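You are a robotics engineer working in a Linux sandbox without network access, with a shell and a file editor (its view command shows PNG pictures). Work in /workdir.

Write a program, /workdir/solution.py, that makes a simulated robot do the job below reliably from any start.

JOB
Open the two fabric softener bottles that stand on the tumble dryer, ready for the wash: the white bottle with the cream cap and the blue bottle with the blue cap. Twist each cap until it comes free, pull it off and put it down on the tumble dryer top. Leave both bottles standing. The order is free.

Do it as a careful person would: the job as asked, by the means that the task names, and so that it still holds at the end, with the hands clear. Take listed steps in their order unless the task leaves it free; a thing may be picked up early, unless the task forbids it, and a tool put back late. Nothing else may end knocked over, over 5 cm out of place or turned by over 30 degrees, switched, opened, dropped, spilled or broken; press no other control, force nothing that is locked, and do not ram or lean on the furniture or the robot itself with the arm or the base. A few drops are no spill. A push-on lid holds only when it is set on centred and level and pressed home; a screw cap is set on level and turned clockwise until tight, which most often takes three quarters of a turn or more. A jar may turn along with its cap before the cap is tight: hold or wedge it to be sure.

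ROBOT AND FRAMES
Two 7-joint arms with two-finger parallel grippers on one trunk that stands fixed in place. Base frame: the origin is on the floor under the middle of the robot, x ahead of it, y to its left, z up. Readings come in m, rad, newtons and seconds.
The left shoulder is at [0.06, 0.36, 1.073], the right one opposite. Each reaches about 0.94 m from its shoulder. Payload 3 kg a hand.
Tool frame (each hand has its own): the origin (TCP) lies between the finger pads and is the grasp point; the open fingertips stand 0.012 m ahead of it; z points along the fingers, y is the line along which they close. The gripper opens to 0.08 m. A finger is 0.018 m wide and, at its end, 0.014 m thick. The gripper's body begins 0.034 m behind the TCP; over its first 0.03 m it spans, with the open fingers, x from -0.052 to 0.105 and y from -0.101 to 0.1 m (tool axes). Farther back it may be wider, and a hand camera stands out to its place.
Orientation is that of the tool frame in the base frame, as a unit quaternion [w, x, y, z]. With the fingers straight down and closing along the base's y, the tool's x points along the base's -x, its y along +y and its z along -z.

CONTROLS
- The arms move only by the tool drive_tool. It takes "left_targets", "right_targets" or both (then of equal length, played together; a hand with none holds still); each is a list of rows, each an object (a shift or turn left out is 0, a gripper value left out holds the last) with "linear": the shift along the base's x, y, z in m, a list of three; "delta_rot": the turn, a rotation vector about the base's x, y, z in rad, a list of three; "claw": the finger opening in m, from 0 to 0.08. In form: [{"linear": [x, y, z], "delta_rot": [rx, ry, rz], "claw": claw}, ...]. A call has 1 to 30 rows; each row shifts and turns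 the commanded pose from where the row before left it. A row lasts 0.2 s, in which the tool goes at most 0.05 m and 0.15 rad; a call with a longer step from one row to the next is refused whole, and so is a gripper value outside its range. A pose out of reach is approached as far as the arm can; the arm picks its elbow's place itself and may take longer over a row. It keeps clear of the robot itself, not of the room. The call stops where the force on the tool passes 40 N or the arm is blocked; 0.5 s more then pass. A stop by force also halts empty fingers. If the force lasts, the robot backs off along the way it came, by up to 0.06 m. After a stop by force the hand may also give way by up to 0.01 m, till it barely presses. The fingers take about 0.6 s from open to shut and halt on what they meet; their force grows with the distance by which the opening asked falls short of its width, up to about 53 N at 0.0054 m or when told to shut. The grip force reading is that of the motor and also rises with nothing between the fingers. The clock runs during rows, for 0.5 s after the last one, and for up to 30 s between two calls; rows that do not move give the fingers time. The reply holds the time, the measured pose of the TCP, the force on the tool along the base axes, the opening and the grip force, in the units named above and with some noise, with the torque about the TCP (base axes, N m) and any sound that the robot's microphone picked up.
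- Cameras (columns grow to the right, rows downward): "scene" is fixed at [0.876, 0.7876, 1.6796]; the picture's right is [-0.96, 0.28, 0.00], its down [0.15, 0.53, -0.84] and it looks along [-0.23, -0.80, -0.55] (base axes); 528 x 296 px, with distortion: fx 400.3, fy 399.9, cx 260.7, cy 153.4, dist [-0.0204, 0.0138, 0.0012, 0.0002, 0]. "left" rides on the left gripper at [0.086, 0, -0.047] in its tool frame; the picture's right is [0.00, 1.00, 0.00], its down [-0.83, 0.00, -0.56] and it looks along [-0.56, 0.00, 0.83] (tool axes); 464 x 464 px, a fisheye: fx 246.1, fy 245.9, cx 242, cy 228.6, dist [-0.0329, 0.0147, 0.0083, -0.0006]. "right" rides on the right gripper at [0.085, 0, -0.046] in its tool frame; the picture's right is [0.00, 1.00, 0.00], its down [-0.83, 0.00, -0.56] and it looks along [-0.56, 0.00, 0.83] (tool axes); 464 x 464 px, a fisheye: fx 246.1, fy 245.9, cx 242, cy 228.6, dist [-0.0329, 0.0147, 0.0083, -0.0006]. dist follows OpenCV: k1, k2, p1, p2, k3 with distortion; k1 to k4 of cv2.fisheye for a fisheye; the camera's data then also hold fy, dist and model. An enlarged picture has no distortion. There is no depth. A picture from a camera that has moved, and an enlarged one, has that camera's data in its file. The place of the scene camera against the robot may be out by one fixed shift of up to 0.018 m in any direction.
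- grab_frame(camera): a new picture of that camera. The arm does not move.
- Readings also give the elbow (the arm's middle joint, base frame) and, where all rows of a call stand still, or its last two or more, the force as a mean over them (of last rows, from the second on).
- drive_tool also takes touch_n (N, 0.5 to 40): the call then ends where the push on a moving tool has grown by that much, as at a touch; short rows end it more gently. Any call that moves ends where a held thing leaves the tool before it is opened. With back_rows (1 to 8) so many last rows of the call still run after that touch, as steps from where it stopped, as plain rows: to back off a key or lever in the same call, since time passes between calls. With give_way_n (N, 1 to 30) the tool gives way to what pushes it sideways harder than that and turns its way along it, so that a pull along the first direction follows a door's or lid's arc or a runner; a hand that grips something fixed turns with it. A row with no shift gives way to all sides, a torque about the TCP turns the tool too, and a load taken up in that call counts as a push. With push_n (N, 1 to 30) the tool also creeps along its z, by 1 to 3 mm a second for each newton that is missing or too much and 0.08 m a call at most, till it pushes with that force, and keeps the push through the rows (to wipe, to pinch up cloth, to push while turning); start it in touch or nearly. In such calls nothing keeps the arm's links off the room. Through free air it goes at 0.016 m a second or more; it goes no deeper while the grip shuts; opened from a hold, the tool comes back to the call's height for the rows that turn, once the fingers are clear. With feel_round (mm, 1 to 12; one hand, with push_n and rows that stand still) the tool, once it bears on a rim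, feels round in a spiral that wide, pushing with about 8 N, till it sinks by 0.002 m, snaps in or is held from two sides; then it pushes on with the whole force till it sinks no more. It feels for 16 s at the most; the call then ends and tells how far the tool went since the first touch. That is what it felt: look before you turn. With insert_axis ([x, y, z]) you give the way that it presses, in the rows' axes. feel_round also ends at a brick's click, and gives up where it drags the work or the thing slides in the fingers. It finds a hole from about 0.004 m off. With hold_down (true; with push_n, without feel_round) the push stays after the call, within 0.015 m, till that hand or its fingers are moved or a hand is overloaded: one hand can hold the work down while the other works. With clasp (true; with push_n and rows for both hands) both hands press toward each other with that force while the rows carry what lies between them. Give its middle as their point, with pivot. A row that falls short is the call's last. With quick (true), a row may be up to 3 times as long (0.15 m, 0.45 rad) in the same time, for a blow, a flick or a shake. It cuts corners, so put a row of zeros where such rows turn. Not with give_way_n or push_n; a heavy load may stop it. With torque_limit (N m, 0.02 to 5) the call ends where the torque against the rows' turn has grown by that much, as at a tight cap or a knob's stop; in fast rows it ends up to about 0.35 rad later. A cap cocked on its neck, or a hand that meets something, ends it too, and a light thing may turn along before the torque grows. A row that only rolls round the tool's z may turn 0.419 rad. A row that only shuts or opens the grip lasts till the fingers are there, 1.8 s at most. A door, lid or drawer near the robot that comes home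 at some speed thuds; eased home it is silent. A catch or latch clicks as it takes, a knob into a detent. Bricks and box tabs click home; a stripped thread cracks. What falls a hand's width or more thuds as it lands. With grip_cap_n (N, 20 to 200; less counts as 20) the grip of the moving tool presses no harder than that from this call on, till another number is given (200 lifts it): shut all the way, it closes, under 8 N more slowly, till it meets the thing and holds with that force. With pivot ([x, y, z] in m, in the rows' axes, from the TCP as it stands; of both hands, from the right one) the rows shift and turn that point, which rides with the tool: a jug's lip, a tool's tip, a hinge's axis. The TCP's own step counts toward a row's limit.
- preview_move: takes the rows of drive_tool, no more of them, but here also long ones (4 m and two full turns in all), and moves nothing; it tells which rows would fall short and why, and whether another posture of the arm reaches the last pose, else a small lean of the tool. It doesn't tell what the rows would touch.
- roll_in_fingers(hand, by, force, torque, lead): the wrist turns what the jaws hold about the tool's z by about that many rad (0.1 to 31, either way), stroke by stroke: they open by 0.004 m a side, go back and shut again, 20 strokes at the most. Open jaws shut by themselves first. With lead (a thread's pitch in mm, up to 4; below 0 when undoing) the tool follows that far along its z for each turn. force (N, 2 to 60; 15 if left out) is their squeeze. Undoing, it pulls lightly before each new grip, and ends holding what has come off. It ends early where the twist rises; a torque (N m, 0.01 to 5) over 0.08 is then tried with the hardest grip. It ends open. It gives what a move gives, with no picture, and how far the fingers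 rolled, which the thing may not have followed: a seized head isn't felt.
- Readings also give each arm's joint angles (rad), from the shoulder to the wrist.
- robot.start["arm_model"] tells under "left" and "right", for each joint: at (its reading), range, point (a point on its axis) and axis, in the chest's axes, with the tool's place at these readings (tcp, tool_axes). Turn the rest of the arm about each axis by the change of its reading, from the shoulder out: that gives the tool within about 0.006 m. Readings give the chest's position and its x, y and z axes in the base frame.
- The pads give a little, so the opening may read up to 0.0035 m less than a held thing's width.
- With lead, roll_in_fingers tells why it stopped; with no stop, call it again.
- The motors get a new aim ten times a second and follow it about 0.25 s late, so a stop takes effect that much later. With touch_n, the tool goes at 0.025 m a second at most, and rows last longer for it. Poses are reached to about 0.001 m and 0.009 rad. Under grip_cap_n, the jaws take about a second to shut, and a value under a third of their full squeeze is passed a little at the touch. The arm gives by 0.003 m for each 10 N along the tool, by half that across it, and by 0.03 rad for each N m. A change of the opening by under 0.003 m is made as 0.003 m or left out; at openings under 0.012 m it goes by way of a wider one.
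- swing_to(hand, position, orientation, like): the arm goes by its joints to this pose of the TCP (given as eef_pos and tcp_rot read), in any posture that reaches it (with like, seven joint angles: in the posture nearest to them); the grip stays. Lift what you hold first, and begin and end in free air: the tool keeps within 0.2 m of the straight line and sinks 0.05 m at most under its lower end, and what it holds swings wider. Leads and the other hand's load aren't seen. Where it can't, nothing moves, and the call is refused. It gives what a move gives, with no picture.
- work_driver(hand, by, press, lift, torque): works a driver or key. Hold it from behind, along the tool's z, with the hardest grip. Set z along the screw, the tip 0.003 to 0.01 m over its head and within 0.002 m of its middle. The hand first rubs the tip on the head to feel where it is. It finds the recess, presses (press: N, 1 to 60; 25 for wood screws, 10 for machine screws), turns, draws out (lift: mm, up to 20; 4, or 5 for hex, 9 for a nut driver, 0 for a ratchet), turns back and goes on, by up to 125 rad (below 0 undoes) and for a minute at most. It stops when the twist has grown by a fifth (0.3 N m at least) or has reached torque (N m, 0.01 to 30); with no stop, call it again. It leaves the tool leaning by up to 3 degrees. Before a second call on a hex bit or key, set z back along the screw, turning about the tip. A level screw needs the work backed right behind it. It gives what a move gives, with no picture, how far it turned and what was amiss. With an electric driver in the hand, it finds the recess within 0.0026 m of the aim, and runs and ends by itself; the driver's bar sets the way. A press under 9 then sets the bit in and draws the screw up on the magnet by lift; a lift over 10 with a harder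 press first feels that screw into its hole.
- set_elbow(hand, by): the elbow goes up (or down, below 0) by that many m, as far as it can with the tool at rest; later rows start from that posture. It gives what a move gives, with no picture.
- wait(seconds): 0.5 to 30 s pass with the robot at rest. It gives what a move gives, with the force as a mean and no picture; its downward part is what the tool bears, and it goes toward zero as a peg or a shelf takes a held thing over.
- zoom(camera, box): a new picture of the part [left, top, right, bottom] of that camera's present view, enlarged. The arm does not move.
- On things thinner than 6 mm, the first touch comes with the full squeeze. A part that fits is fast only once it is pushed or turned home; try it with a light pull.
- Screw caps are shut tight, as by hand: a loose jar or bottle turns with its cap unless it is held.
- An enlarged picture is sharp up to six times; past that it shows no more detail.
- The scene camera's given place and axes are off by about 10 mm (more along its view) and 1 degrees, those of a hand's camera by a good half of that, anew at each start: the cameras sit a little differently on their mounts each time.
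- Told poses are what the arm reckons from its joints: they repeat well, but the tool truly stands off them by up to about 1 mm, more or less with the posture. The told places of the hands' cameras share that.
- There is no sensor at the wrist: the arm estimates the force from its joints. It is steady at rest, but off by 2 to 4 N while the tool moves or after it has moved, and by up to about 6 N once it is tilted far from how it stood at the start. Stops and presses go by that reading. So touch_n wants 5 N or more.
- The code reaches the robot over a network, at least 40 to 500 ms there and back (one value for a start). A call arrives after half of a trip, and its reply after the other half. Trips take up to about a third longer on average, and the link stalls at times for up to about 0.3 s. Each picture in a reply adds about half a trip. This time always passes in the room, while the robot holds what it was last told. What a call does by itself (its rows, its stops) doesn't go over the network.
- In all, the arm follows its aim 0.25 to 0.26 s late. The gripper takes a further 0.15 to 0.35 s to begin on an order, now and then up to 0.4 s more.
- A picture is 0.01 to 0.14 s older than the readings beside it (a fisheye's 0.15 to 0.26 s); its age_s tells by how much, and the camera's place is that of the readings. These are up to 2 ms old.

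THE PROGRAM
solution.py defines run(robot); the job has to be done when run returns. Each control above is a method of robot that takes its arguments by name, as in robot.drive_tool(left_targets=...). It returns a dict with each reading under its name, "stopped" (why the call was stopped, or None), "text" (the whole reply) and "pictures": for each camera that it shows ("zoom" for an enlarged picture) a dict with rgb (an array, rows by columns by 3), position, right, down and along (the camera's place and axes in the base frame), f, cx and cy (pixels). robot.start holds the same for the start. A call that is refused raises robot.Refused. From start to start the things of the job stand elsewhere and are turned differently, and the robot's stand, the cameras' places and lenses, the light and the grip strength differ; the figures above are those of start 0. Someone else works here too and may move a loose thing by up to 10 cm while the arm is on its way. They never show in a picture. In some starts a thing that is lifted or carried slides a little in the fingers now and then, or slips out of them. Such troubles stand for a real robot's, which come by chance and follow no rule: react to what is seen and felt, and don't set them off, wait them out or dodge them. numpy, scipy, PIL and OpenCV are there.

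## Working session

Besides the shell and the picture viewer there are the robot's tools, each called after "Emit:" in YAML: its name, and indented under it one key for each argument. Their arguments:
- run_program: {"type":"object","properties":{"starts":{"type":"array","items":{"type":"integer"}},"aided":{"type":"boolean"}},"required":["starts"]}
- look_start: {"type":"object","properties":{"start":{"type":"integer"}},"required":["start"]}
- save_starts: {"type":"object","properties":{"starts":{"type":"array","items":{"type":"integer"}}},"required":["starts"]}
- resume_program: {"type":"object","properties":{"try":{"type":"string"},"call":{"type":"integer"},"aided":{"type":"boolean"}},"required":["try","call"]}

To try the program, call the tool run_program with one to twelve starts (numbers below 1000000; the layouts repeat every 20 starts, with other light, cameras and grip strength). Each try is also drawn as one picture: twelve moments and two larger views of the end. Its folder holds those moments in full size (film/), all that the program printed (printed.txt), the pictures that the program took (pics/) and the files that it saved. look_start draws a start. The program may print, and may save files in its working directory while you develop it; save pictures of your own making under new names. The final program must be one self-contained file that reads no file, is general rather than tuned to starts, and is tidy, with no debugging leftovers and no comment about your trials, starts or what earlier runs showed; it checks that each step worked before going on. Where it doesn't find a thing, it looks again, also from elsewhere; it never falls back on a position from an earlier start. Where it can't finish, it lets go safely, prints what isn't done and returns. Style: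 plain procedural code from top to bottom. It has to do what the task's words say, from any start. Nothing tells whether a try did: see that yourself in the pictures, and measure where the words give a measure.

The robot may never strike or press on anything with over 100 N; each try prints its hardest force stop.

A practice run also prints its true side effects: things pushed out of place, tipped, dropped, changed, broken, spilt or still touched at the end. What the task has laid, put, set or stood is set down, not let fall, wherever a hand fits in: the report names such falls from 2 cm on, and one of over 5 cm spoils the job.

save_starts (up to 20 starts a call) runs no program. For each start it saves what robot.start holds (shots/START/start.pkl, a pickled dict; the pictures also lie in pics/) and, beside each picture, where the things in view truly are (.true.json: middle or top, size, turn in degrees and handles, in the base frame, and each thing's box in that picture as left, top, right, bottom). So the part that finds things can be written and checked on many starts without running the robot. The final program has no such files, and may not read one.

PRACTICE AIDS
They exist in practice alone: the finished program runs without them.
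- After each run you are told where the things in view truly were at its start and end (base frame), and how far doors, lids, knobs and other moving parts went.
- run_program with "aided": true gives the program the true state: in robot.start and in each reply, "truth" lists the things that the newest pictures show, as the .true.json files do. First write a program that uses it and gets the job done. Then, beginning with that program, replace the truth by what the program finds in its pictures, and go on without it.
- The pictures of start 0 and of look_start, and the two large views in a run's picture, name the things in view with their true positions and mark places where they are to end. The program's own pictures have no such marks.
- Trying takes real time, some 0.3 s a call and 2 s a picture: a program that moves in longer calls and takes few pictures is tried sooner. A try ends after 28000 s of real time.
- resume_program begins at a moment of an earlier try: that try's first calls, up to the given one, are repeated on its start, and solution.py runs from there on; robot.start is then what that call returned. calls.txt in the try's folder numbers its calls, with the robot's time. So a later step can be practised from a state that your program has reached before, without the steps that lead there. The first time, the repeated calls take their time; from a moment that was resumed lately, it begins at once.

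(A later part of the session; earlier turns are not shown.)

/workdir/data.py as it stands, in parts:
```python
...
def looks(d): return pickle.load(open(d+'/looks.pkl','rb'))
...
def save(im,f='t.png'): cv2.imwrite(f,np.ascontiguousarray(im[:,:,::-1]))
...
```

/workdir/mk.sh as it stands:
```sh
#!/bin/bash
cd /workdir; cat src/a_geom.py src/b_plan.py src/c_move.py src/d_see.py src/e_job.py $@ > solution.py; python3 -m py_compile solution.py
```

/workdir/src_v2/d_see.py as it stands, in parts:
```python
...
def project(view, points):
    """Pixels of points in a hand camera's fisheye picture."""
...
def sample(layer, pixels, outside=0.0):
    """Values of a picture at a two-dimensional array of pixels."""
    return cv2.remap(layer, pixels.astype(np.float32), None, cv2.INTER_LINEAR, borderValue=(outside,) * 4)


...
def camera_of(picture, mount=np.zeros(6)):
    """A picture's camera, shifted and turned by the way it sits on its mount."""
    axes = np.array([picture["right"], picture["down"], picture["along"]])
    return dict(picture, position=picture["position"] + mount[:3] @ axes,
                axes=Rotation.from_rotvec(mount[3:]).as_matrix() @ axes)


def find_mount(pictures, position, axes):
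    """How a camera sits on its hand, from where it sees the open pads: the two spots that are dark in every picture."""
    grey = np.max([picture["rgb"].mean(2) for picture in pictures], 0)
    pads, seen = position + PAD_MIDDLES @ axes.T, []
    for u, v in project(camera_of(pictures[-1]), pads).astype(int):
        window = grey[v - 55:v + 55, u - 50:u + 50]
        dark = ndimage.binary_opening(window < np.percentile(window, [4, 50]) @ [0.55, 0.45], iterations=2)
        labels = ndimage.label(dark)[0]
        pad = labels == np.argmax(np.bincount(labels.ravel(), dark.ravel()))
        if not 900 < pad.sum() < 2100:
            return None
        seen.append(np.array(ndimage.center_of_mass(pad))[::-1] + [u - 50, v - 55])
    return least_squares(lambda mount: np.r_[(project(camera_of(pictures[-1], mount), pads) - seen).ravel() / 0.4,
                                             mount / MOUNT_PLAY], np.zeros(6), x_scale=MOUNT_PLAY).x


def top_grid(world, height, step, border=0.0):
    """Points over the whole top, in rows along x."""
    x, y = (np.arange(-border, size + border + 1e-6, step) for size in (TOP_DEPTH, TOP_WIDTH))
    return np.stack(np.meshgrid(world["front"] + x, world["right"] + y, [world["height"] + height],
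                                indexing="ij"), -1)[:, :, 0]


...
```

```bash
cd /workdir && python - <<'EOF'
def sub(f, old, new):
    s=open(f).read(); assert s.count(old)==1,(f,old,s.count(old)); open(f,"w").write(s.replace(old,new))
sub("src/d_see.py",'''    for u, v in project(camera_of(pictures[-1]), pads).astype(int):
        window = grey[v - 55:v + 55, u - 50:u + 50]
        dark = ndimage.binary_opening(window < np.percentile(window, [4, 50]) @ [0.55, 0.45], iterations=2)
        labels = ndimage.label(dark)[0]
        pad = labels == np.argmax(np.bincount(labels.ravel(), dark.ravel()))
        if not 900 < pad.sum() < 2100:
            return None
        seen.append(np.array(ndimage.center_of_mass(pad))[::-1] + [u - 50, v - 55])
''','''    for middle in project(camera_of(pictures[-1]), pads):
        for _ in range(2):
            u, v = middle.astype(int)
            window = grey[v - 55:v + 55, u - 50:u + 50]
            dark = ndimage.binary_opening(window < np.percentile(window, [4, 50]) @ [0.55, 0.45], iterations=2)
            labels = ndimage.label(dark)[0]
            pad = labels == np.argmax(np.bincount(labels.ravel(), dark.ravel()))
            middle = np.array(ndimage.center_of_mass(pad))[::-1] + [u - 50, v - 55]
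        if not 700 < pad.sum() < 3000:
            return None
        seen.append(middle)
''')
EOF
cat > m3.py <<'EOF'
import pickle, sys, glob, numpy as np
def load(d):
    g={}; exec("".join(open(f"{d}/{n}.py").read() for n in ("a_geom","b_plan","c_move","d_see","e_job")),g); return g
O,N=load("src_v2"),load("src")
np.set_printoptions(precision=1,suppress=True,linewidth=200)
for d in sorted(glob.glob("runs/01[67]_start*")):
    D=pickle.load(open(d+"/looks.pkl","rb"))
    for hand in N["HANDS"]:
        L=[l for l in D["looks"] if l["camera"]==hand][:3]
        pics=[D["start"]["pictures"][hand]]+[l["pic"] for l in L]
        p,a=N["tool_pose"]({"now":L[-1]["now"]},hand)
        o,n=O["find_mount"](pics,p,a),N["find_mount"](pics,p,a)
        if o is None or np.abs(o-n).max()>1e-4 or np.abs(n[:3]).max()>0.011: print(d,hand,None if o is None else o*1e3,n*1e3)
EOF
python m3.py
```

```text
runs/016_start0 left [ 2.7  2.4 -0.5  0.9  4.7 13.3] [ 2.8  2.4 -0.3  0.9  3.9 11.6]
runs/016_start0 right [ -1.2  -5.7 -17.8  -1.8  -1.3  -4.3] [ -1.2  -5.7 -17.8  -1.8  -1.3  -4.3]
runs/016_start17 left [-8.5  0.7 12.3 -0.2  3.3 -2.2] [-8.8  1.1 13.1 -0.1  3.9 -1.5]
runs/016_start17 right [ 2.5 10.8 -4.7  4.2 -2.4 -2.4] [ 2.5 10.8 -4.7  4.2 -2.5 -2.6]
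runs/016_start18 left [ 1.7  6.5 -1.5  2.4  0.8  4.1] [ 1.7  6.5 -1.5  2.4  0.7  3.9]
runs/016_start19 left [ -2.7   6.3 -17.1   3.1   0.9  -1.6] [ -2.8   6.2 -17.1   3.1   0.9  -1.6]
runs/016_start8 left [ 2.9  1.8  0.8  0.6  3.8 11.2] [ 2.9  1.8  0.9  0.6  3.5 10.5]
runs/016_start8 right [ -6.1   6.4 -20.8   3.3   6.7   9.5] [ -6.1   6.4 -20.8   3.3   6.7   9.6]
runs/017_start101 right [ 1.9  2.8  4.4  0.8 -1.4 -0.9] [ 1.9  2.8  4.4  0.8 -1.4 -0.8]
runs/017_start102 right [ 4.5 -0.5 -0.4 -0.2 -3.  -1.2] [ 4.5 -0.5 -0.4 -0.2 -2.9 -1. ]
runs/017_start103 left [ 6.8  5.8 -3.9  2.3 -4.5 -2.2] [ 6.8  5.7 -3.9  2.3 -4.4 -1.8]
runs/017_start103 right [-10.3   2.5 -13.2   1.5   5.9   0.7] [ -9.8   1.2 -14.2   1.   13.   18.4]
runs/017_start105 right [ 0.6  2.1 -8.   1.1 -2.9 -5.9] [ 0.6  2.1 -8.   1.1 -2.8 -5.8]
runs/017_start106 right [ 8.  -0.2 12.  -0.5 -2.2  3.6] [ 8.2  0.  12.5 -0.4 -2.6  3.1]
runs/017_start107 left [ -1.3  -2.4 -16.6  -0.4   2.1   3.1] [ -1.3  -2.4 -16.6  -0.4   2.1   3.1]
runs/017_start109 left [ 7.1  2.1 10.7  0.3 -3.5  0.6] [ 7.1  2.1 10.8  0.3 -3.7  0.2]
runs/017_start109 right None [ 3.5  3.6 11.4  0.8 -4.2 -4.4]
runs/017_start111 right [ 4.2 -3.2 -7.  -1.  -4.2 -4. ] [ 4.2 -3.2 -7.  -1.  -4.1 -3.8]
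runs/017_start112 left [  0.2   2.7 -18.7   1.8  -1.   -2.4] [  0.2   2.7 -18.7   1.8  -1.1  -2.6]
runs/017_start112 right [-0.7 -4.9 -1.3 -1.7  1.4  2. ] [-0.7 -4.8 -1.3 -1.7  1.3  1.7]
runs/017_start114 left [ 0.5 -0.4 -9.1  0.2 -1.7 -3.3] [ 0.5 -0.4 -9.1  0.2 -1.7 -3.1]
```

```bash
cd /workdir && cat > m4.py <<'EOF'
import pickle, sys, glob, numpy as np
from PIL import Image
exec("".join(open(f"src/{n}.py").read() for n in ("a_geom","b_plan","c_move","d_see","e_job")))
rows=[]
for d,hand in (("017_start103","right"),("016_start0","left"),("016_start8","left")):
    D=pickle.load(open("runs/"+d+"/looks.pkl","rb"))
    L=[l for l in D["looks"] if l["camera"]==hand][:3]
    pics=[D["start"]["pictures"][hand]]+[l["pic"] for l in L]
    g1=np.max([p["rgb"].mean(2) for p in pics],0); g2=np.max([p["rgb"].max(2) for p in pics],0)
    rows.append(np.hstack([pics[0]["rgb"][250:420,50:430]]+[np.dstack([g[250:420,50:430]]*3) for g in (g1,g2)]))
Image.fromarray(np.vstack(rows).astype(np.uint8)).resize((1482,663)).save("t.png")
EOF
python m4.py
```

```text
(no output)
```

View /workdir/t.png

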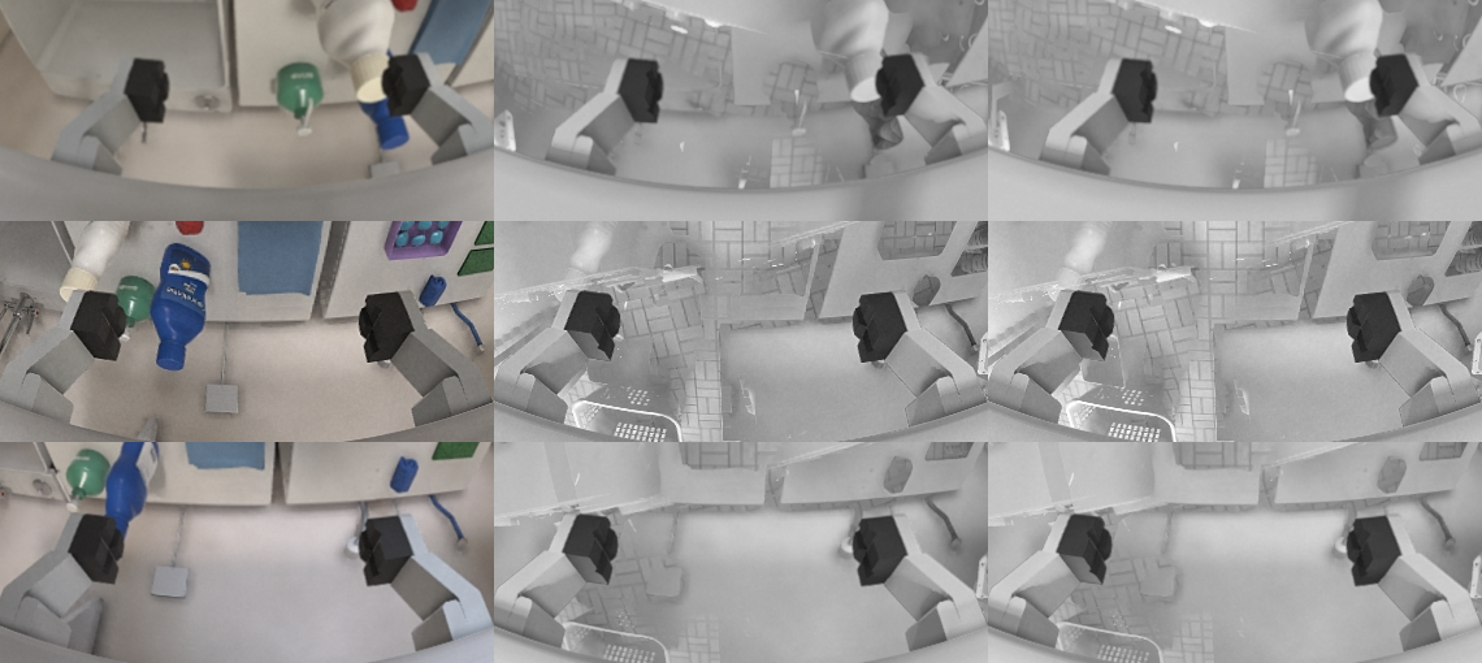

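```bash
cd /workdir && sed -i 's/grey = np.max(\[picture\["rgb"\].mean(2) for picture in pictures\], 0)/grey = np.max([picture["rgb"].max(2) for picture in pictures], 0)/' src/d_see.py && sed -i 's/np.abs(o-n).max()>1e-4 or np.abs(n\[:3\]).max()>0.011/np.abs(o-n).max()>1e-3/' m3.py && python m3.py
cat > c1.py <<'EOF'
# did anything loose move between the first and the last survey?
import pickle, sys, glob, numpy as np
from PIL import Image, ImageDraw
exec("".join(open(f"src/{n}.py").read() for n in ("a_geom","b_plan","c_move","d_see","e_job")))
tiles=[]
for d in sys.argv[1:]:
    D=pickle.load(open(d+"/looks.pkl","rb"))
    w=D["looks"][-1]["world"]; row=[]
    for l in (D["looks"][1],D["looks"][-5]):
        v=camera_of(l["pic"],w["mounts"][l["camera"]])
        row.append(sample(v["rgb"],project(v,top_grid(w,0,0.004,0.02)))[::-1,::-1])
    t=Image.fromarray(np.hstack(row)); ImageDraw.Draw(t).text((2,2),d[5:],fill=(255,0,0)); tiles.append(t)
W,H=tiles[0].size; c=4
o=Image.new("RGB",((W+6)*c,(H+4)*((len(tiles)+c-1)//c)))
for i,t in enumerate(tiles): o.paste(t,((W+6)*(i%c),(H+4)*(i//c)))
o.save("t.png")
EOF
python c1.py runs/01[67]_start*
```

```text
runs/016_start0 left [ 2.7  2.4 -0.5  0.9  4.7 13.3] [ 2.8  2.4 -0.1  0.9  3.2 10. ]
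runs/016_start10 right [-2.6  2.7  4.9  0.7  0.9 -1.1] [-2.6  2.9  5.   0.8  3.   3.2]
runs/016_start17 left [-8.5  0.7 12.3 -0.2  3.3 -2.2] [-8.8  1.1 13.2 -0.1  4.3 -0.7]
runs/017_start101 left [-0.5 -0.9 -3.7 -0.3  7.6 15.3] [-0.4 -1.  -3.4 -0.3  5.8 11.5]
runs/017_start103 right [-10.3   2.5 -13.2   1.5   5.9   0.7] [-10.4   2.8 -12.9   1.5   4.8  -2.1]
runs/017_start106 left [-8.5  4.2 -4.2  1.7  2.3 -5.3] [-8.4  4.1 -4.2  1.7  3.5 -2.4]
runs/017_start109 right None [ 3.5  3.5 11.4  0.7 -3.5 -3.1]
```

View /workdir/t.png

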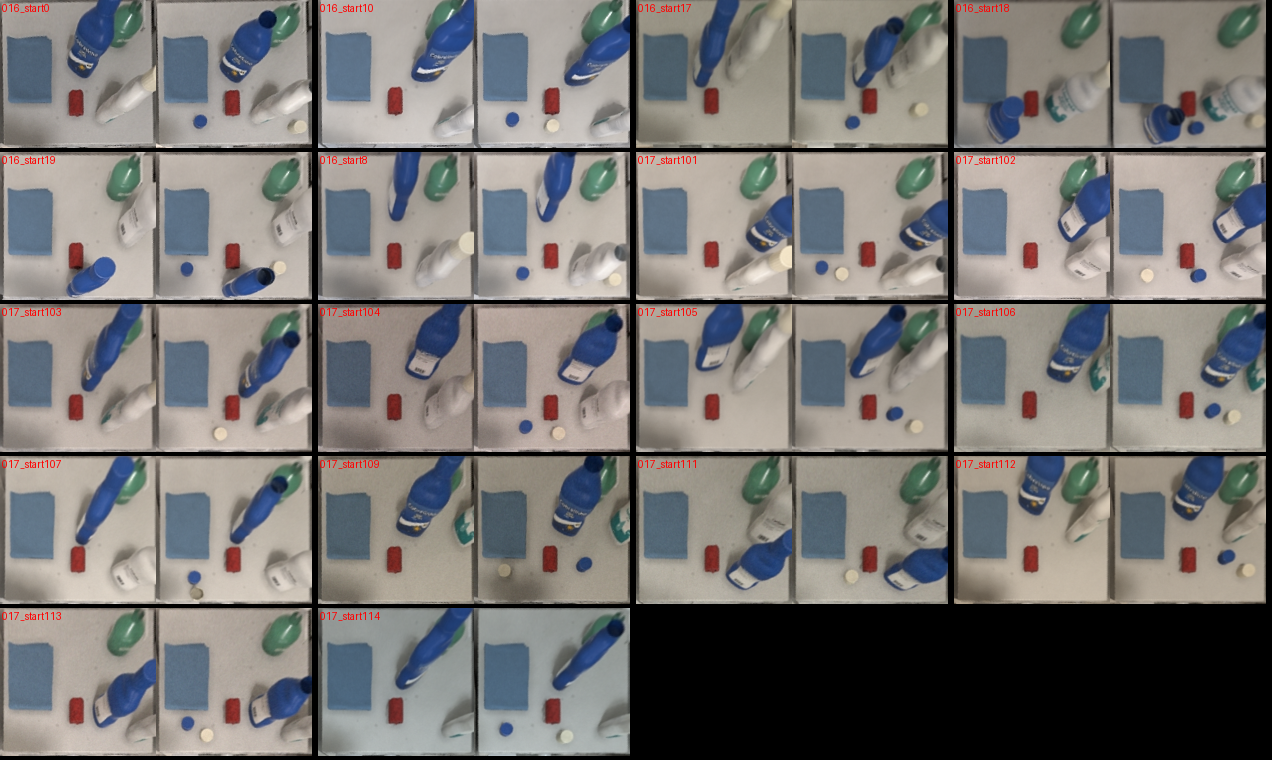

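```bash
cd /workdir && ./mk.sh src/z_dev.py
```

```text
(no output)
```

Emit:
run_program:
  starts: [115,116,117,118,119,120,121,123,125,126,128,132]

```text
start 115: the program ran to its end; ended at 347 s after 186 calls; force stops 0; side effects: none; picture: runs/023_start115/film.png
truly, at the start (base frame, m): fabric softener middle [0.614, -0.161, 0.981], turned 179.0 degrees; tumble dryer top top [0.855, 0.05, 0.85], turned -90.0 degrees; fabric softener middle [0.752, -0.098, 0.981], turned 174.0 degrees; lid middle [0.614, -0.161, 1.098], turned 179.0 degrees; lid middle [0.752, -0.098, 1.098], turned 174.0 degrees
truly, at the end (base frame, m): fabric softener middle [0.613, -0.161, 0.981], turned -177.0 degrees; tumble dryer top top [0.855, 0.05, 0.85], turned -90.0 degrees; fabric softener middle [0.749, -0.097, 0.981], turned 173.0 degrees; penne box middle [0.428, -0.872, 1.235], turned -180.0 degrees
truly, parts that move: soap jar pump slides from 0 (shut) to 13 (open) mm: -0 at the start, -0 to -0 on the way, -0 at the end; tumble dryer program dial turns from 0 (shut) to 315 (open) degrees: -0 at the start, -0 to -0 on the way, -0 at the end; tumble dryer water tank slides from 0 (shut) to 200 (open) mm: 0 at the start, 0 to 0 on the way, 0 at the end; tumble dryer power button slides from 0 (shut) to 2 (open) mm: -0 at the start, -0 to -0 on the way, -0 at the end; tumble dryer start button slides from 0 (shut) to 2 (open) mm: -0 at the start, -0 to -0 on the way, -0 at the end; tumble dryer door turns from 0 (shut) to 130 (open) degrees: 0 at the start, 0 to 0 on the way, 0 at the end
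Both bottles stand open, and their caps lie on the dryer.
cpu 34 [307, 307]

start 116: the program ran to its end; ended at 465 s after 212 calls; force stops 0; side effects: none; picture: runs/023_start116/film.png
truly, at the start (base frame, m): fabric softener middle [0.739, -0.184, 0.981], turned -24.0 degrees; tumble dryer top top [0.855, 0.0, 0.85], turned -90.0 degrees; fabric softener middle [0.928, -0.013, 0.981], turned 45.0 degrees; lid middle [0.739, -0.184, 1.098], turned -24.0 degrees
truly, at the end (base frame, m): fabric softener middle [0.738, -0.184, 0.982], turned -18.0 degrees; tumble dryer top top [0.855, 0.0, 0.85], turned -90.0 degrees; fabric softener middle [0.907, -0.003, 0.981], turned 45.0 degrees
truly, parts that move: soap jar pump slides from 0 (shut) to 13 (open) mm: -0 at the start, -0 to -0 on the way, -0 at the end; tumble dryer program dial turns from 0 (shut) to 315 (open) degrees: -0 at the start, -0 to -0 on the way, -0 at the end; tumble dryer water tank slides from 0 (shut) to 200 (open) mm: 0 at the start, 0 to 0 on the way, 0 at the end; tumble dryer door turns from 0 (shut) to 130 (open) degrees: 0 at the start, 0 to 0 on the way, 0 at the end
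Both bottles stand open, and their caps lie on the dryer.
cpu 87 [298, 307]

start 117: the program ran to its end; ended at 465 s after 211 calls; force stops 0; side effects: none; picture: runs/023_start117/film.png
truly, at the start (base frame, m): fabric softener middle [0.863, -0.027, 0.981], turned -1.0 degrees; tumble dryer top top [0.855, 0.05, 0.85], turned -90.0 degrees; fabric softener middle [0.84, 0.1, 0.981], turned 0.0 degrees; lid middle [0.863, -0.027, 1.098], turned -1.0 degrees; lid middle [0.84, 0.1, 1.098], turned 0.0 degrees
truly, at the end (base frame, m): fabric softener middle [0.842, -0.035, 0.981], turned 2.0 degrees; fabric softener middle [0.841, 0.1, 0.981], turned 3.0 degrees; penne box middle [0.428, -0.872, 1.235], turned -180.0 degrees
truly, parts that move: soap jar pump slides from 0 (shut) to 13 (open) mm: -0 at the start, -0 to -0 on the way, -0 at the end; tumble dryer program dial turns from 0 (shut) to 315 (open) degrees: -0 at the start, -0 to -0 on the way, -0 at the end; tumble dryer water tank slides from 0 (shut) to 200 (open) mm: 0 at the start, 0 to 0 on the way, 0 at the end
Both bottles stand open, and their caps lie on the dryer.
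cpu 52 [303, 298]

start 118: the program ran to its end; ended at 358 s after 190 calls; force stops 0; side effects: none; picture: runs/023_start118/film.png
truly, at the start (base frame, m): fabric softener middle [0.705, -0.083, 0.981], turned -152.0 degrees; tumble dryer top top [0.855, 0.0, 0.85], turned -90.0 degrees; fabric softener middle [0.624, 0.14, 0.981], turned -150.0 degrees; lid middle [0.624, 0.14, 1.098], turned -150.0 degrees; lid middle [0.705, -0.083, 1.098], turned -152.0 degrees
truly, at the end (base frame, m): fabric softener middle [0.707, -0.083, 0.981], turned -155.0 degrees; tumble dryer top top [0.855, 0.0, 0.85], turned -90.0 degrees; fabric softener middle [0.646, 0.163, 0.982], turned -156.0 degrees
truly, parts that move: soap jar pump slides from 0 (shut) to 13 (open) mm: -0 at the start, -0 to -0 on the way, -0 at the end; tumble dryer program dial turns from 0 (shut) to 315 (open) degrees: -0 at the start, -0 to -0 on the way, -0 at the end; tumble dryer water tank slides from 0 (shut) to 200 (open) mm: 0 at the start, 0 to 0 on the way, 0 at the end; washing machine start button slides from 0 (shut) to 2 (open) mm: -0 at the start, -0 to -0 on the way, -0 at the end; washing machine power button slides from 0 (shut) to 2 (open) mm: -0 at the start, -0 to -0 on the way, -0 at the end; tumble dryer door turns from 0 (shut) to 130 (open) degrees: 0 at the start, 0 to 0 on the way, 0 at the end
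Both bottles stand open, and their caps lie on the dryer.
cpu 39 [307, 307]

start 119: the program ran to its end; ended at 459 s after 248 calls; force stops 0; side effects: none; picture: runs/023_start119/film.png
truly, at the start (base frame, m): fabric softener middle [0.82, -0.084, 0.981], turned 12.0 degrees; tumble dryer top top [0.855, 0.1, 0.85], turned -90.0 degrees; fabric softener middle [0.607, 0.097, 0.981], turned -66.0 degrees; lid middle [0.607, 0.097, 1.098], turned -66.0 degrees; lid middle [0.82, -0.084, 1.098], turned 12.0 degrees
truly, at the end (base frame, m): fabric softener middle [0.818, -0.085, 0.981], turned 10.0 degrees; tumble dryer top top [0.855, 0.1, 0.85], turned -90.0 degrees; fabric softener middle [0.608, 0.095, 0.981], turned -63.0 degrees; penne box middle [0.428, -0.822, 1.235], turned -180.0 degrees; long rice box middle [0.287, -0.824, 1.225], turned -179.0 degrees
truly, parts that move: soap jar pump slides from 0 (shut) to 13 (open) mm: -0 at the start, -0 to -0 on the way, -0 at the end; tumble dryer program dial turns from 0 (shut) to 315 (open) degrees: -0 at the start, -0 to -0 on the way, -0 at the end; tumble dryer water tank slides from 0 (shut) to 200 (open) mm: 0 at the start, 0 to 0 on the way, 0 at the end
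Both bottles stand open, and their caps lie on the dryer.
cpu 41 [307, 285]

start 120: the program ran to its end; ended at 618 s after 284 calls; force stops 0; side effects: none; picture: runs/023_start120/film.png
truly, at the start (base frame, m): fabric softener middle [0.696, -0.061, 0.981], turned -43.0 degrees; tumble dryer top top [0.855, 0.05, 0.85], turned -90.0 degrees; fabric softener middle [0.876, 0.043, 0.981], turned -132.0 degrees; lid middle [0.696, -0.061, 1.098], turned -43.0 degrees; lid middle [0.876, 0.043, 1.098], turned -132.0 degrees; rolled socks middle [0.72, 0.07, 0.88], turned 0.0 degrees
truly, at the end (base frame, m): fabric softener middle [0.699, -0.056, 0.981], turned -40.0 degrees; tumble dryer top top [0.855, 0.05, 0.85], turned -90.0 degrees; fabric softener middle [0.878, 0.05, 0.981], turned -129.0 degrees; penne box middle [0.428, -0.872, 1.235], turned -180.0 degrees
truly, parts that move: soap jar pump slides from 0 (shut) to 13 (open) mm: -0 at the start, -0 to -0 on the way, -0 at the end; tumble dryer program dial turns from 0 (shut) to 315 (open) degrees: -0 at the start, -0 to -0 on the way, -0 at the end; tumble dryer start button slides from 0 (shut) to 2 (open) mm: -0 at the start, -0 to -0 on the way, -0 at the end; tumble dryer water tank slides from 0 (shut) to 200 (open) mm: 0 at the start, 0 to 0 on the way, 0 at the end
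Both bottles stand open, and their caps lie on the dryer.
cpu 44 [299, 308]

start 121: the program ran to its end; ended at 436 s after 223 calls; force stops 0; side effects: none; picture: runs/023_start121/film.png
truly, at the start (base frame, m): fabric softener middle [0.629, -0.043, 0.981], turned -58.0 degrees; tumble dryer top top [0.855, 0.05, 0.85], turned -90.0 degrees; fabric softener middle [0.784, -0.126, 0.981], turned -135.0 degrees; lid middle [0.629, -0.043, 1.098], turned -58.0 degrees; lid middle [0.784, -0.126, 1.098], turned -135.0 degrees; rolled socks middle [0.72, 0.07, 0.88], turned 0.0 degrees
truly, at the end (base frame, m): fabric softener middle [0.63, -0.043, 0.981], turned -48.0 degrees; tumble dryer top top [0.855, 0.05, 0.85], turned -90.0 degrees; fabric softener middle [0.788, -0.129, 0.981], turned -140.0 degrees; penne box middle [0.428, -0.872, 1.235], turned -180.0 degrees
truly, parts that move: soap jar pump slides from 0 (shut) to 13 (open) mm: -0 at the start, -0 to -0 on the way, -0 at the end; tumble dryer program dial turns from 0 (shut) to 315 (open) degrees: -0 at the start, -0 to -0 on the way, -0 at the end; tumble dryer water tank slides from 0 (shut) to 200 (open) mm: 0 at the start, 0 to 0 on the way, 0 at the end
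Both bottles stand open, and their caps lie on the dryer.
cpu 42 [286, 308]

start 123: the program ran to its end; ended at 436 s after 235 calls; force stops 0; side effects: none; picture: runs/023_start123/film.png
truly, at the start (base frame, m): fabric softener middle [0.685, -0.079, 0.981], turned 141.0 degrees; tumble dryer top top [0.855, 0.05, 0.85], turned -90.0 degrees; fabric softener middle [0.849, 0.006, 0.981], turned 174.0 degrees; lid middle [0.685, -0.079, 1.098], turned 141.0 degrees; lid middle [0.849, 0.006, 1.098], turned 174.0 degrees
truly, at the end (base frame, m): fabric softener middle [0.685, -0.075, 0.981], turned 143.0 degrees; tumble dryer top top [0.855, 0.05, 0.85], turned -90.0 degrees; fabric softener middle [0.851, 0.004, 0.981], turned 174.0 degrees; penne box middle [0.428, -0.872, 1.235], turned -180.0 degrees
truly, parts that move: soap jar pump slides from 0 (shut) to 13 (open) mm: -0 at the start, -0 to -0 on the way, -0 at the end; tumble dryer program dial turns from 0 (shut) to 315 (open) degrees: -0 at the start, -0 to -0 on the way, -0 at the end; tumble dryer start button slides from 0 (shut) to 2 (open) mm: -0 at the start, -0 to -0 on the way, -0 at the end; tumble dryer water tank slides from 0 (shut) to 200 (open) mm: 0 at the start, 0 to 0 on the way, 0 at the end; tumble dryer power button slides from 0 (shut) to 2 (open) mm: -0 at the start, -0 to -0 on the way, -0 at the end; tumble dryer door turns from 0 (shut) to 130 (open) degrees: 0 at the start, 0 to 0 on the way, 0 at the end
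Both bottles stand open, and their caps lie on the dryer.
cpu 34 [275, 307]

start 125: the program ran to its end; ended at 1046 s after 688 calls; force stops 2, the hardest at 57 N; side effects: none; picture: runs/023_start125/film.png
truly, at the start (base frame, m): fabric softener middle [0.847, -0.059, 0.981], turned -24.0 degrees; tumble dryer top top [0.855, 0.05, 0.85], turned -90.0 degrees; fabric softener middle [0.908, 0.072, 0.981], turned 103.0 degrees; lid middle [0.847, -0.059, 1.098], turned -24.0 degrees
truly, at the end (base frame, m): fabric softener middle [0.872, -0.062, 0.981], turned 0.0 degrees; tumble dryer top top [0.855, 0.05, 0.85], turned -90.0 degrees; fabric softener middle [0.883, 0.081, 0.981], turned 108.0 degrees; penne box middle [0.428, -0.872, 1.235], turned -180.0 degrees
truly, parts that move: soap jar pump slides from 0 (shut) to 13 (open) mm: -0 at the start, -0 to -0 on the way, -0 at the end; tumble dryer water tank slides from 0 (shut) to 200 (open) mm: 0 at the start, 0 to 0 on the way, 0 at the end; tumble dryer program dial turns from 0 (shut) to 315 (open) degrees: -0 at the start, -0 to -0 on the way, -0 at the end
Setback: the right hand was stopped: stopped in row 8 (right hand): the force on the tool passed its limit at 48 N (the readings are from after the stop); the commanded pose is now the measured one
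Setback: the right hand was stopped: stopped in row 8 (right hand): the force on the tool passed its limit at 57 N (the readings are from after the stop); the commanded pose is now the measured one
Setback: the white bottle did not get to its place
Setback: the white bottle did not get to its place
Setback: the white bottle did not get to its place
Not done: the white bottle is not open
cpu 95 [304, 323]

start 126: the program ran to its end; ended at 485 s after 238 calls; force stops 0; side effects: none; picture: runs/023_start126/film.png
truly, at the start (base frame, m): fabric softener middle [0.879, -0.146, 0.981], turned -170.0 degrees; tumble dryer top top [0.905, 0.1, 0.85], turned -90.0 degrees; fabric softener middle [0.909, -0.008, 0.981], turned -111.0 degrees
truly, at the end (base frame, m): fabric softener middle [0.88, -0.137, 0.981], turned -169.0 degrees; tumble dryer top top [0.905, 0.1, 0.85], turned -90.0 degrees; fabric softener middle [0.887, 0.01, 0.981], turned -113.0 degrees; penne box middle [0.478, -0.822, 1.235], turned -180.0 degrees; long rice box middle [0.337, -0.824, 1.225], turned -179.0 degrees
truly, parts that move: soap jar pump slides from 0 (shut) to 13 (open) mm: -0 at the start, -0 to -0 on the way, -0 at the end; tumble dryer program dial turns from 0 (shut) to 315 (open) degrees: -0 at the start, -0 to -0 on the way, -0 at the end; tumble dryer water tank slides from 0 (shut) to 200 (open) mm: 0 at the start, 0 to 0 on the way, 0 at the end; tumble dryer power button slides from 0 (shut) to 2 (open) mm: -0 at the start, -0 to -0 on the way, -0 at the end; tap spout turns from 0 (shut) to 60 (open) degrees: 0 at the start, 0 to 0 on the way, 0 at the end; hot tap turns from 0 (shut) to 85 (open) degrees: -0 at the start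, -0 to -0 on the way, -0 at the end
Both bottles stand open, and their caps lie on the dryer.
cpu 67 [276, 303]

start 128: the program ran to its end; ended at 430 s after 243 calls; force stops 0; side effects: none; picture: runs/023_start128/film.png
truly, at the start (base frame, m): fabric softener middle [0.661, -0.006, 0.981], turned -22.0 degrees; tumble dryer top top [0.855, 0.1, 0.85], turned -90.0 degrees; fabric softener middle [0.924, 0.102, 0.981], turned 4.0 degrees; lid middle [0.661, -0.006, 1.098], turned -22.0 degrees
truly, at the end (base frame, m): fabric softener middle [0.662, -0.002, 0.981], turned -23.0 degrees; tumble dryer top top [0.855, 0.1, 0.85], turned -90.0 degrees; fabric softener middle [0.904, 0.112, 0.981], turned 7.0 degrees; penne box middle [0.428, -0.822, 1.235], turned -180.0 degrees; long rice box middle [0.287, -0.824, 1.225], turned -179.0 degrees
truly, parts that move: soap jar pump slides from 0 (shut) to 13 (open) mm: -0 at the start, -0 to -0 on the way, -0 at the end; tumble dryer program dial turns from 0 (shut) to 315 (open) degrees: -0 at the start, -0 to -0 on the way, -0 at the end; tumble dryer start button slides from 0 (shut) to 2 (open) mm: -0 at the start, -0 to -0 on the way, -0 at the end; tumble dryer power button slides from 0 (shut) to 2 (open) mm: -0 at the start, -0 to -0 on the way, -0 at the end; tumble dryer water tank slides from 0 (shut) to 200 (open) mm: 0 at the start, 0 to 0 on the way, 0 at the end
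Both bottles stand open, and their caps lie on the dryer.
cpu 44 [303, 307]

start 132: the program ran to its end; ended at 568 s after 250 calls; force stops 0; side effects: none; picture: runs/023_start132/film.png
truly, at the start (base frame, m): fabric softener middle [0.836, -0.125, 0.981], turned -52.0 degrees; tumble dryer top top [0.855, 0.05, 0.85], turned -90.0 degrees; fabric softener middle [0.946, 0.06, 0.981], turned -125.0 degrees; lid middle [0.836, -0.125, 1.098], turned -52.0 degrees
truly, at the end (base frame, m): fabric softener middle [0.838, -0.127, 0.981], turned -54.0 degrees; tumble dryer top top [0.855, 0.05, 0.85], turned -90.0 degrees; fabric softener middle [0.931, 0.064, 0.981], turned -129.0 degrees; penne box middle [0.428, -0.872, 1.235], turned -180.0 degrees
truly, parts that move: soap jar pump slides from 0 (shut) to 13 (open) mm: -0 at the start, -0 to -0 on the way, -0 at the end; tumble dryer program dial turns from 0 (shut) to 315 (open) degrees: -0 at the start, -0 to -0 on the way, -0 at the end; tumble dryer water tank slides from 0 (shut) to 200 (open) mm: 0 at the start, 0 to 0 on the way, 0 at the end
Setback: no place to hold the blue bottle
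Setback: no place to hold the blue bottle
Both bottles stand open, and their caps lie on the dryer.
cpu 235 [275, 285]
```

```bash
cd /workdir; f=runs/023_start125/log.txt; grep -n "STEP\|TROUBLE" $f | cut -c1-120 | head -40; n=$(grep -n "passed its limit" $f | head -1 | cut -d: -f1); sed -n "$((n-32)),$((n+8))p" $f | cut -c1-230
```

```text
1:0.0 STEP let_go []
6:13.3 STEP survey []
17:27.7 STEP loosen_one ['blue']
19:33.2 STEP carry ['blue']
34:53.3 STEP carry ['blue']
48:72.7 STEP loosen ['blue']
101:162.3 STEP stand_home ['blue']
103:171.2 STEP carry ['blue']
118:195.2 STEP loosen_one ['white']
121:207.7 STEP carry ['white']
136:226.6 STEP carry ['white']
150:246.0 STEP loosen ['white']
190:321.7 STEP stand_home ['white']
192:324.2 STEP carry ['white']
206:347.0 STEP open_one ['blue']
209:353.2 STEP run_off ['blue']
230:386.2 STEP set_cap_down ['blue']
235:398.9 STEP open_one ['white']
238:407.3 STEP run_off ['white']
251:429.1 STEP set_cap_down ['white']
253:431.2 TROUBLE set_cap_down the right hand was stopped: stopped in row 8 (right hand): the force on the tool passed i
254:431.2 TROUBLE open_one the right hand was stopped: stopped in row 8 (right hand): the force on the tool passed its l
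255:431.2 STEP let_go []
263:440.1 STEP survey []
277:455.3 STEP open_one ['white']
279:465.1 STEP run_off ['white']
292:485.2 STEP set_cap_down ['white']
294:487.3 TROUBLE set_cap_down the right hand was stopped: stopped in row 8 (right hand): the force on the tool passed i
295:487.3 TROUBLE open_one the right hand was stopped: stopped in row 8 (right hand): the force on the tool passed its l
296:487.3 STEP let_go []
304:497.8 STEP survey []
318:514.4 STEP stand_home ['white']
320:523.1 STEP carry ['white']
335:542.6 STEP carry ['white']
349:559.8 STEP carry ['white']
363:576.1 STEP carry ['white']
377:592.2 STEP carry ['white']
391:608.3 STEP carry ['white']
405:624.4 STEP carry ['white']
418:639.8 STEP carry ['white']
372.1   drive4 left [0.881, 0.0806, 1.1003] F [0.1, -0.5, -7.1] T [-0.01, 0.01, 0.23] w 0.0491 q [0.62, 0.88, -0.41, 0.96, -0.25, 0.79, -2.25]  
374.2   drive1 left [0.8811, 0.0807, 1.1004] F [-0.1, -0.5, -0.5] T [-0.08, -0.02, 0.17] w 0.0801 q [0.62, 0.88, -0.41, 0.95, -0.25, 0.79, -2.25]  
376.3   drive7 left [0.8809, 0.0786, 1.1022] F [-0.7, -0.3, 1.4] T [0.08, -0.03, 0.13] w 0.0801 q [0.28, 0.74, 0.06, 1.19, -0.09, 0.46, -3.09]  
377.1   drive1 left [0.8815, 0.0818, 1.0982] F [-0.2, -0.6, 1.2] T [0.08, 0.14, 0.23] w 0.0801 q [0.28, 0.74, 0.07, 1.19, -0.08, 0.46, -3.09]  
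378.9   drive1 left [0.8816, 0.0817, 1.0984] F [-0.6, -0.7, 1.3] T [0.07, 0.12, 0.21] w 0.0486 q [0.28, 0.74, 0.07, 1.19, -0.08, 0.46, -3.1]  
379.9   drive2 left [0.8816, 0.0817, 1.0984] F [0.5, -0.9, 7.2] T [0.11, 0.2, 0.19] w 0.0486 q [0.27, 0.74, 0.08, 1.2, -0.08, 0.46, -3.1]  
381.5   drive5 left [0.8813, 0.0814, 1.0985] F [1.5, 0.7, 6.7] T [0.19, 0.06, 0.15] w 0.0486 q [0.6, 0.88, -0.39, 0.95, -0.28, 0.8, -2.23]  
383.1   drive5 left [0.8814, 0.0808, 1.1066] F [-0.7, -0.2, -0.4] T [0.29, -0.13, 0.11] w 0.0486 q [0.6, 0.88, -0.38, 0.92, -0.28, 0.82, -2.24]  
384.6   drive4 left [0.8815, 0.0809, 1.1153] F [-0.6, 0.3, -1.2] T [0.1, -0.02, -0.04] w 0.0486 q [0.59, 0.88, -0.38, 0.9, -0.27, 0.84, -2.24]  
386.2   drive5 left [0.8811, 0.0816, 1.1292] F [0.0, 0.3, 0.2] T [0.06, -0.2, -0.08] w 0.0486 q [0.58, 0.88, -0.37, 0.87, -0.27, 0.88, -2.26]  
386.2 STEP set_cap_down ['blue']
390.5   drive18 left [0.6745, 0.2349, 0.8909] F [-0.9, 0.3, -0.3] T [0.13, -0.07, 0.17] w 0.0486 q [1.14, 0.65, -0.98, 2.19, -0.81, 0.06, -1.43]  
394.4   drive18 left [0.6748, 0.2352, 0.8653] F [-0.7, 0.4, -1.0] T [0.08, 0.05, 0.01] w 0.0486 q [1.13, 0.74, -0.97, 2.17, -0.8, 0.0, -1.39] stopped in row 16 (left hand): the force on the tool changed by as much as was asked; th
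395.8   drive1 left [0.6748, 0.2352, 0.8652] F [-0.8, 0.4, -1.0] T [0.07, 0.05, 0.0] w 0.0797 q [1.13, 0.74, -0.97, 2.17, -0.8, 0.0, -1.39]  
398.9   drive12 left [0.6749, 0.2342, 1.1611] F [-1.6, -0.4, -1.8] T [0.03, -0.1, 0.03] w 0.0797 q [1.31, -0.06, -1.0, 2.05, -0.88, 0.75, -1.8]  
398.9 STEP open_one ['white']
405.3   swing left [0.5944, 0.3859, 1.2287] F [-1.4, -0.3, -1.2] T [0.06, -0.14, 0.02] w 0.0797 q [0.64, -0.41, -0.57, 2.17, -0.44, 0.9, -2.55] dq 0.01  
407.3   swing left [0.4591, 0.4397, 1.33] F [0.2, -0.4, 0.0] T [0.25, -0.02, 0.06] w 0.0797 q [0.03, -0.78, -0.18, 2.29, -0.06, 1.05, -3.26] dq 0.05  
407.3 STEP run_off ['white']
409.3   swing right [0.6678, -0.3073, 1.318] F [1.6, -0.6, 2.5] T [0.2, 0.19, 0.12] w 0.0801 q [0.37, -0.1, -0.21, 1.71, -0.3, 1.08, -2.59] dq 0.04  
412.0   swing right [0.7642, -0.0155, 1.1999] F [1.9, -1.5, 1.1] T [0.32, 0.21, 0.11] w 0.0801 q [0.76, 0.57, -0.28, 1.13, -0.55, 1.11, -1.92] dq 0.04  
412.0 FIT #36 n1 white [ 0.847 -0.06   2.634] capped 1 off [0.7 0.7 0. ] q 2.51
414.7   drive5 right [0.8139, -0.0406, 1.1407] F [2.1, -1.3, 3.3] T [0.42, 0.25, 0.22] w 0.0801 q [0.68, 0.7, -0.28, 1.08, -0.54, 1.0, -1.92]  
414.7 FIT #37 n1 white [ 0.847 -0.06   2.599] capped 1 off [ 0. -0. -2.] q 2.35
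417.8   drive3 right [0.8459, -0.0604, 1.1] F [2.1, -1.5, 1.2] T [0.34, 0.22, 0.11] w 0.0801 q [0.61, 0.82, -0.26, 0.99, -0.51, 0.97, -1.96]  
419.7   drive1 right [0.8465, -0.0599, 1.1007] F [3.5, -1.1, 3.5] T [0.36, 0.21, -0.05] w 0.0488 q [0.61, 0.82, -0.26, 0.98, -0.5, 0.98, -1.95]  
420.8   drive2 right [0.8462, -0.06, 1.1007] F [6.0, -2.6, 10.0] T [0.42, 0.31, -0.01] w 0.0488 q [0.61, 0.82, -0.26, 0.98, -0.51, 0.97, -1.95]  
423.1   drive8 right [0.8454, -0.0592, 1.1013] F [-1.7, 0.1, 11.1] T [-0.04, 0.07, 0.07] w 0.0488 q [0.05, 0.67, 0.4, 1.36, -0.24, 0.41, -3.18]  
426.0   drive5 right [0.8459, -0.0603, 1.1077] F [-1.8, -0.1, 2.8] T [0.08, 0.03, 0.08] w 0.0488 q [0.05, 0.67, 0.41, 1.35, -0.24, 0.44, -3.18]  
427.4   drive4 right [0.8459, -0.06, 1.1172] F [-1.8, -1.8, 1.5] T [0.31, -0.1, 0.08] w 0.0488 q [0.05, 0.66, 0.42, 1.34, -0.24, 0.45, -3.18]  
429.1   drive5 right [0.8463, -0.0601, 1.1315] F [0.5, -1.6, 4.1] T [0.1, 0.19, 0.23] w 0.0488 q [0.07, 0.65, 0.39, 1.32, -0.2, 0.48, -3.21]  
429.1 STEP set_cap_down ['white']
431.2   drive18 right [0.7715, -0.0481, 1.1227] F [1.0, 0.4, 5.7] T [-0.22, -0.07, 0.04] w 0.0488 q [0.07, 0.42, 0.37, 1.73, -0.26, 0.22, -3.06] stopped in row 8 (right hand): the force on the tool passed its limit at 48 N (the re
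431.2 TROUBLE set_cap_down the right hand was stopped: stopped in row 8 (right hand): the force on the tool passed its limit at 48 N (the readings are from after the stop); the commanded pose is now the measured one
431.2 TROUBLE open_one the right hand was stopped: stopped in row 8 (right hand): the force on the tool passed its limit at 48 N (the readings are from after the stop); the commanded pose is now the measured one
431.2 STEP let_go []
432.4   drive30 right [0.7716, -0.0481, 1.1222] F [1.8, -0.4, 3.7] T [0.1, -0.05, 0.1] w 0.0488 q [0.07, 0.42, 0.37, 1.73, -0.26, 0.22, -3.06] stopped in row 3 (right hand): the force on the tool changed by as much as was asked; t
433.6   drive1 right [0.7709, -0.0485, 1.1223] F [-0.3, 0.4, 1.8] T [0.07, -0.07, 0.01] w 0.0797 q [0.05, 0.42, 0.39, 1.73, -0.25, 0.23, -3.07]  
434.6   drive2 right [0.7712, -0.0485, 1.1597] F [-0.7, -0.8, 2.0] T [0.12, -0.05, -0.09] w 0.0797 q [0.03, 0.39, 0.43, 1.68, -0.22, 0.31, -3.1]  
436.5   swing right [0.6653, -0.2761, 1.2874] F [1.1, -1.3, 1.5] T [0.3, 0.19, 0.21] w 0.0797 q [0.01, -0.19, 0.13, 1.98, -0.12, 0.68, -3.2] dq 0.01  
438.2   swing right [0.4591, -0.4397, 1.3301] F [1.9, -2.4, 4.1] T [0.35, 0.42, 0.16] w 0.0797 q [0.02, -0.78, -0.18, 2.29, -0.05, 1.05, -3.26] dq 0.04  
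```

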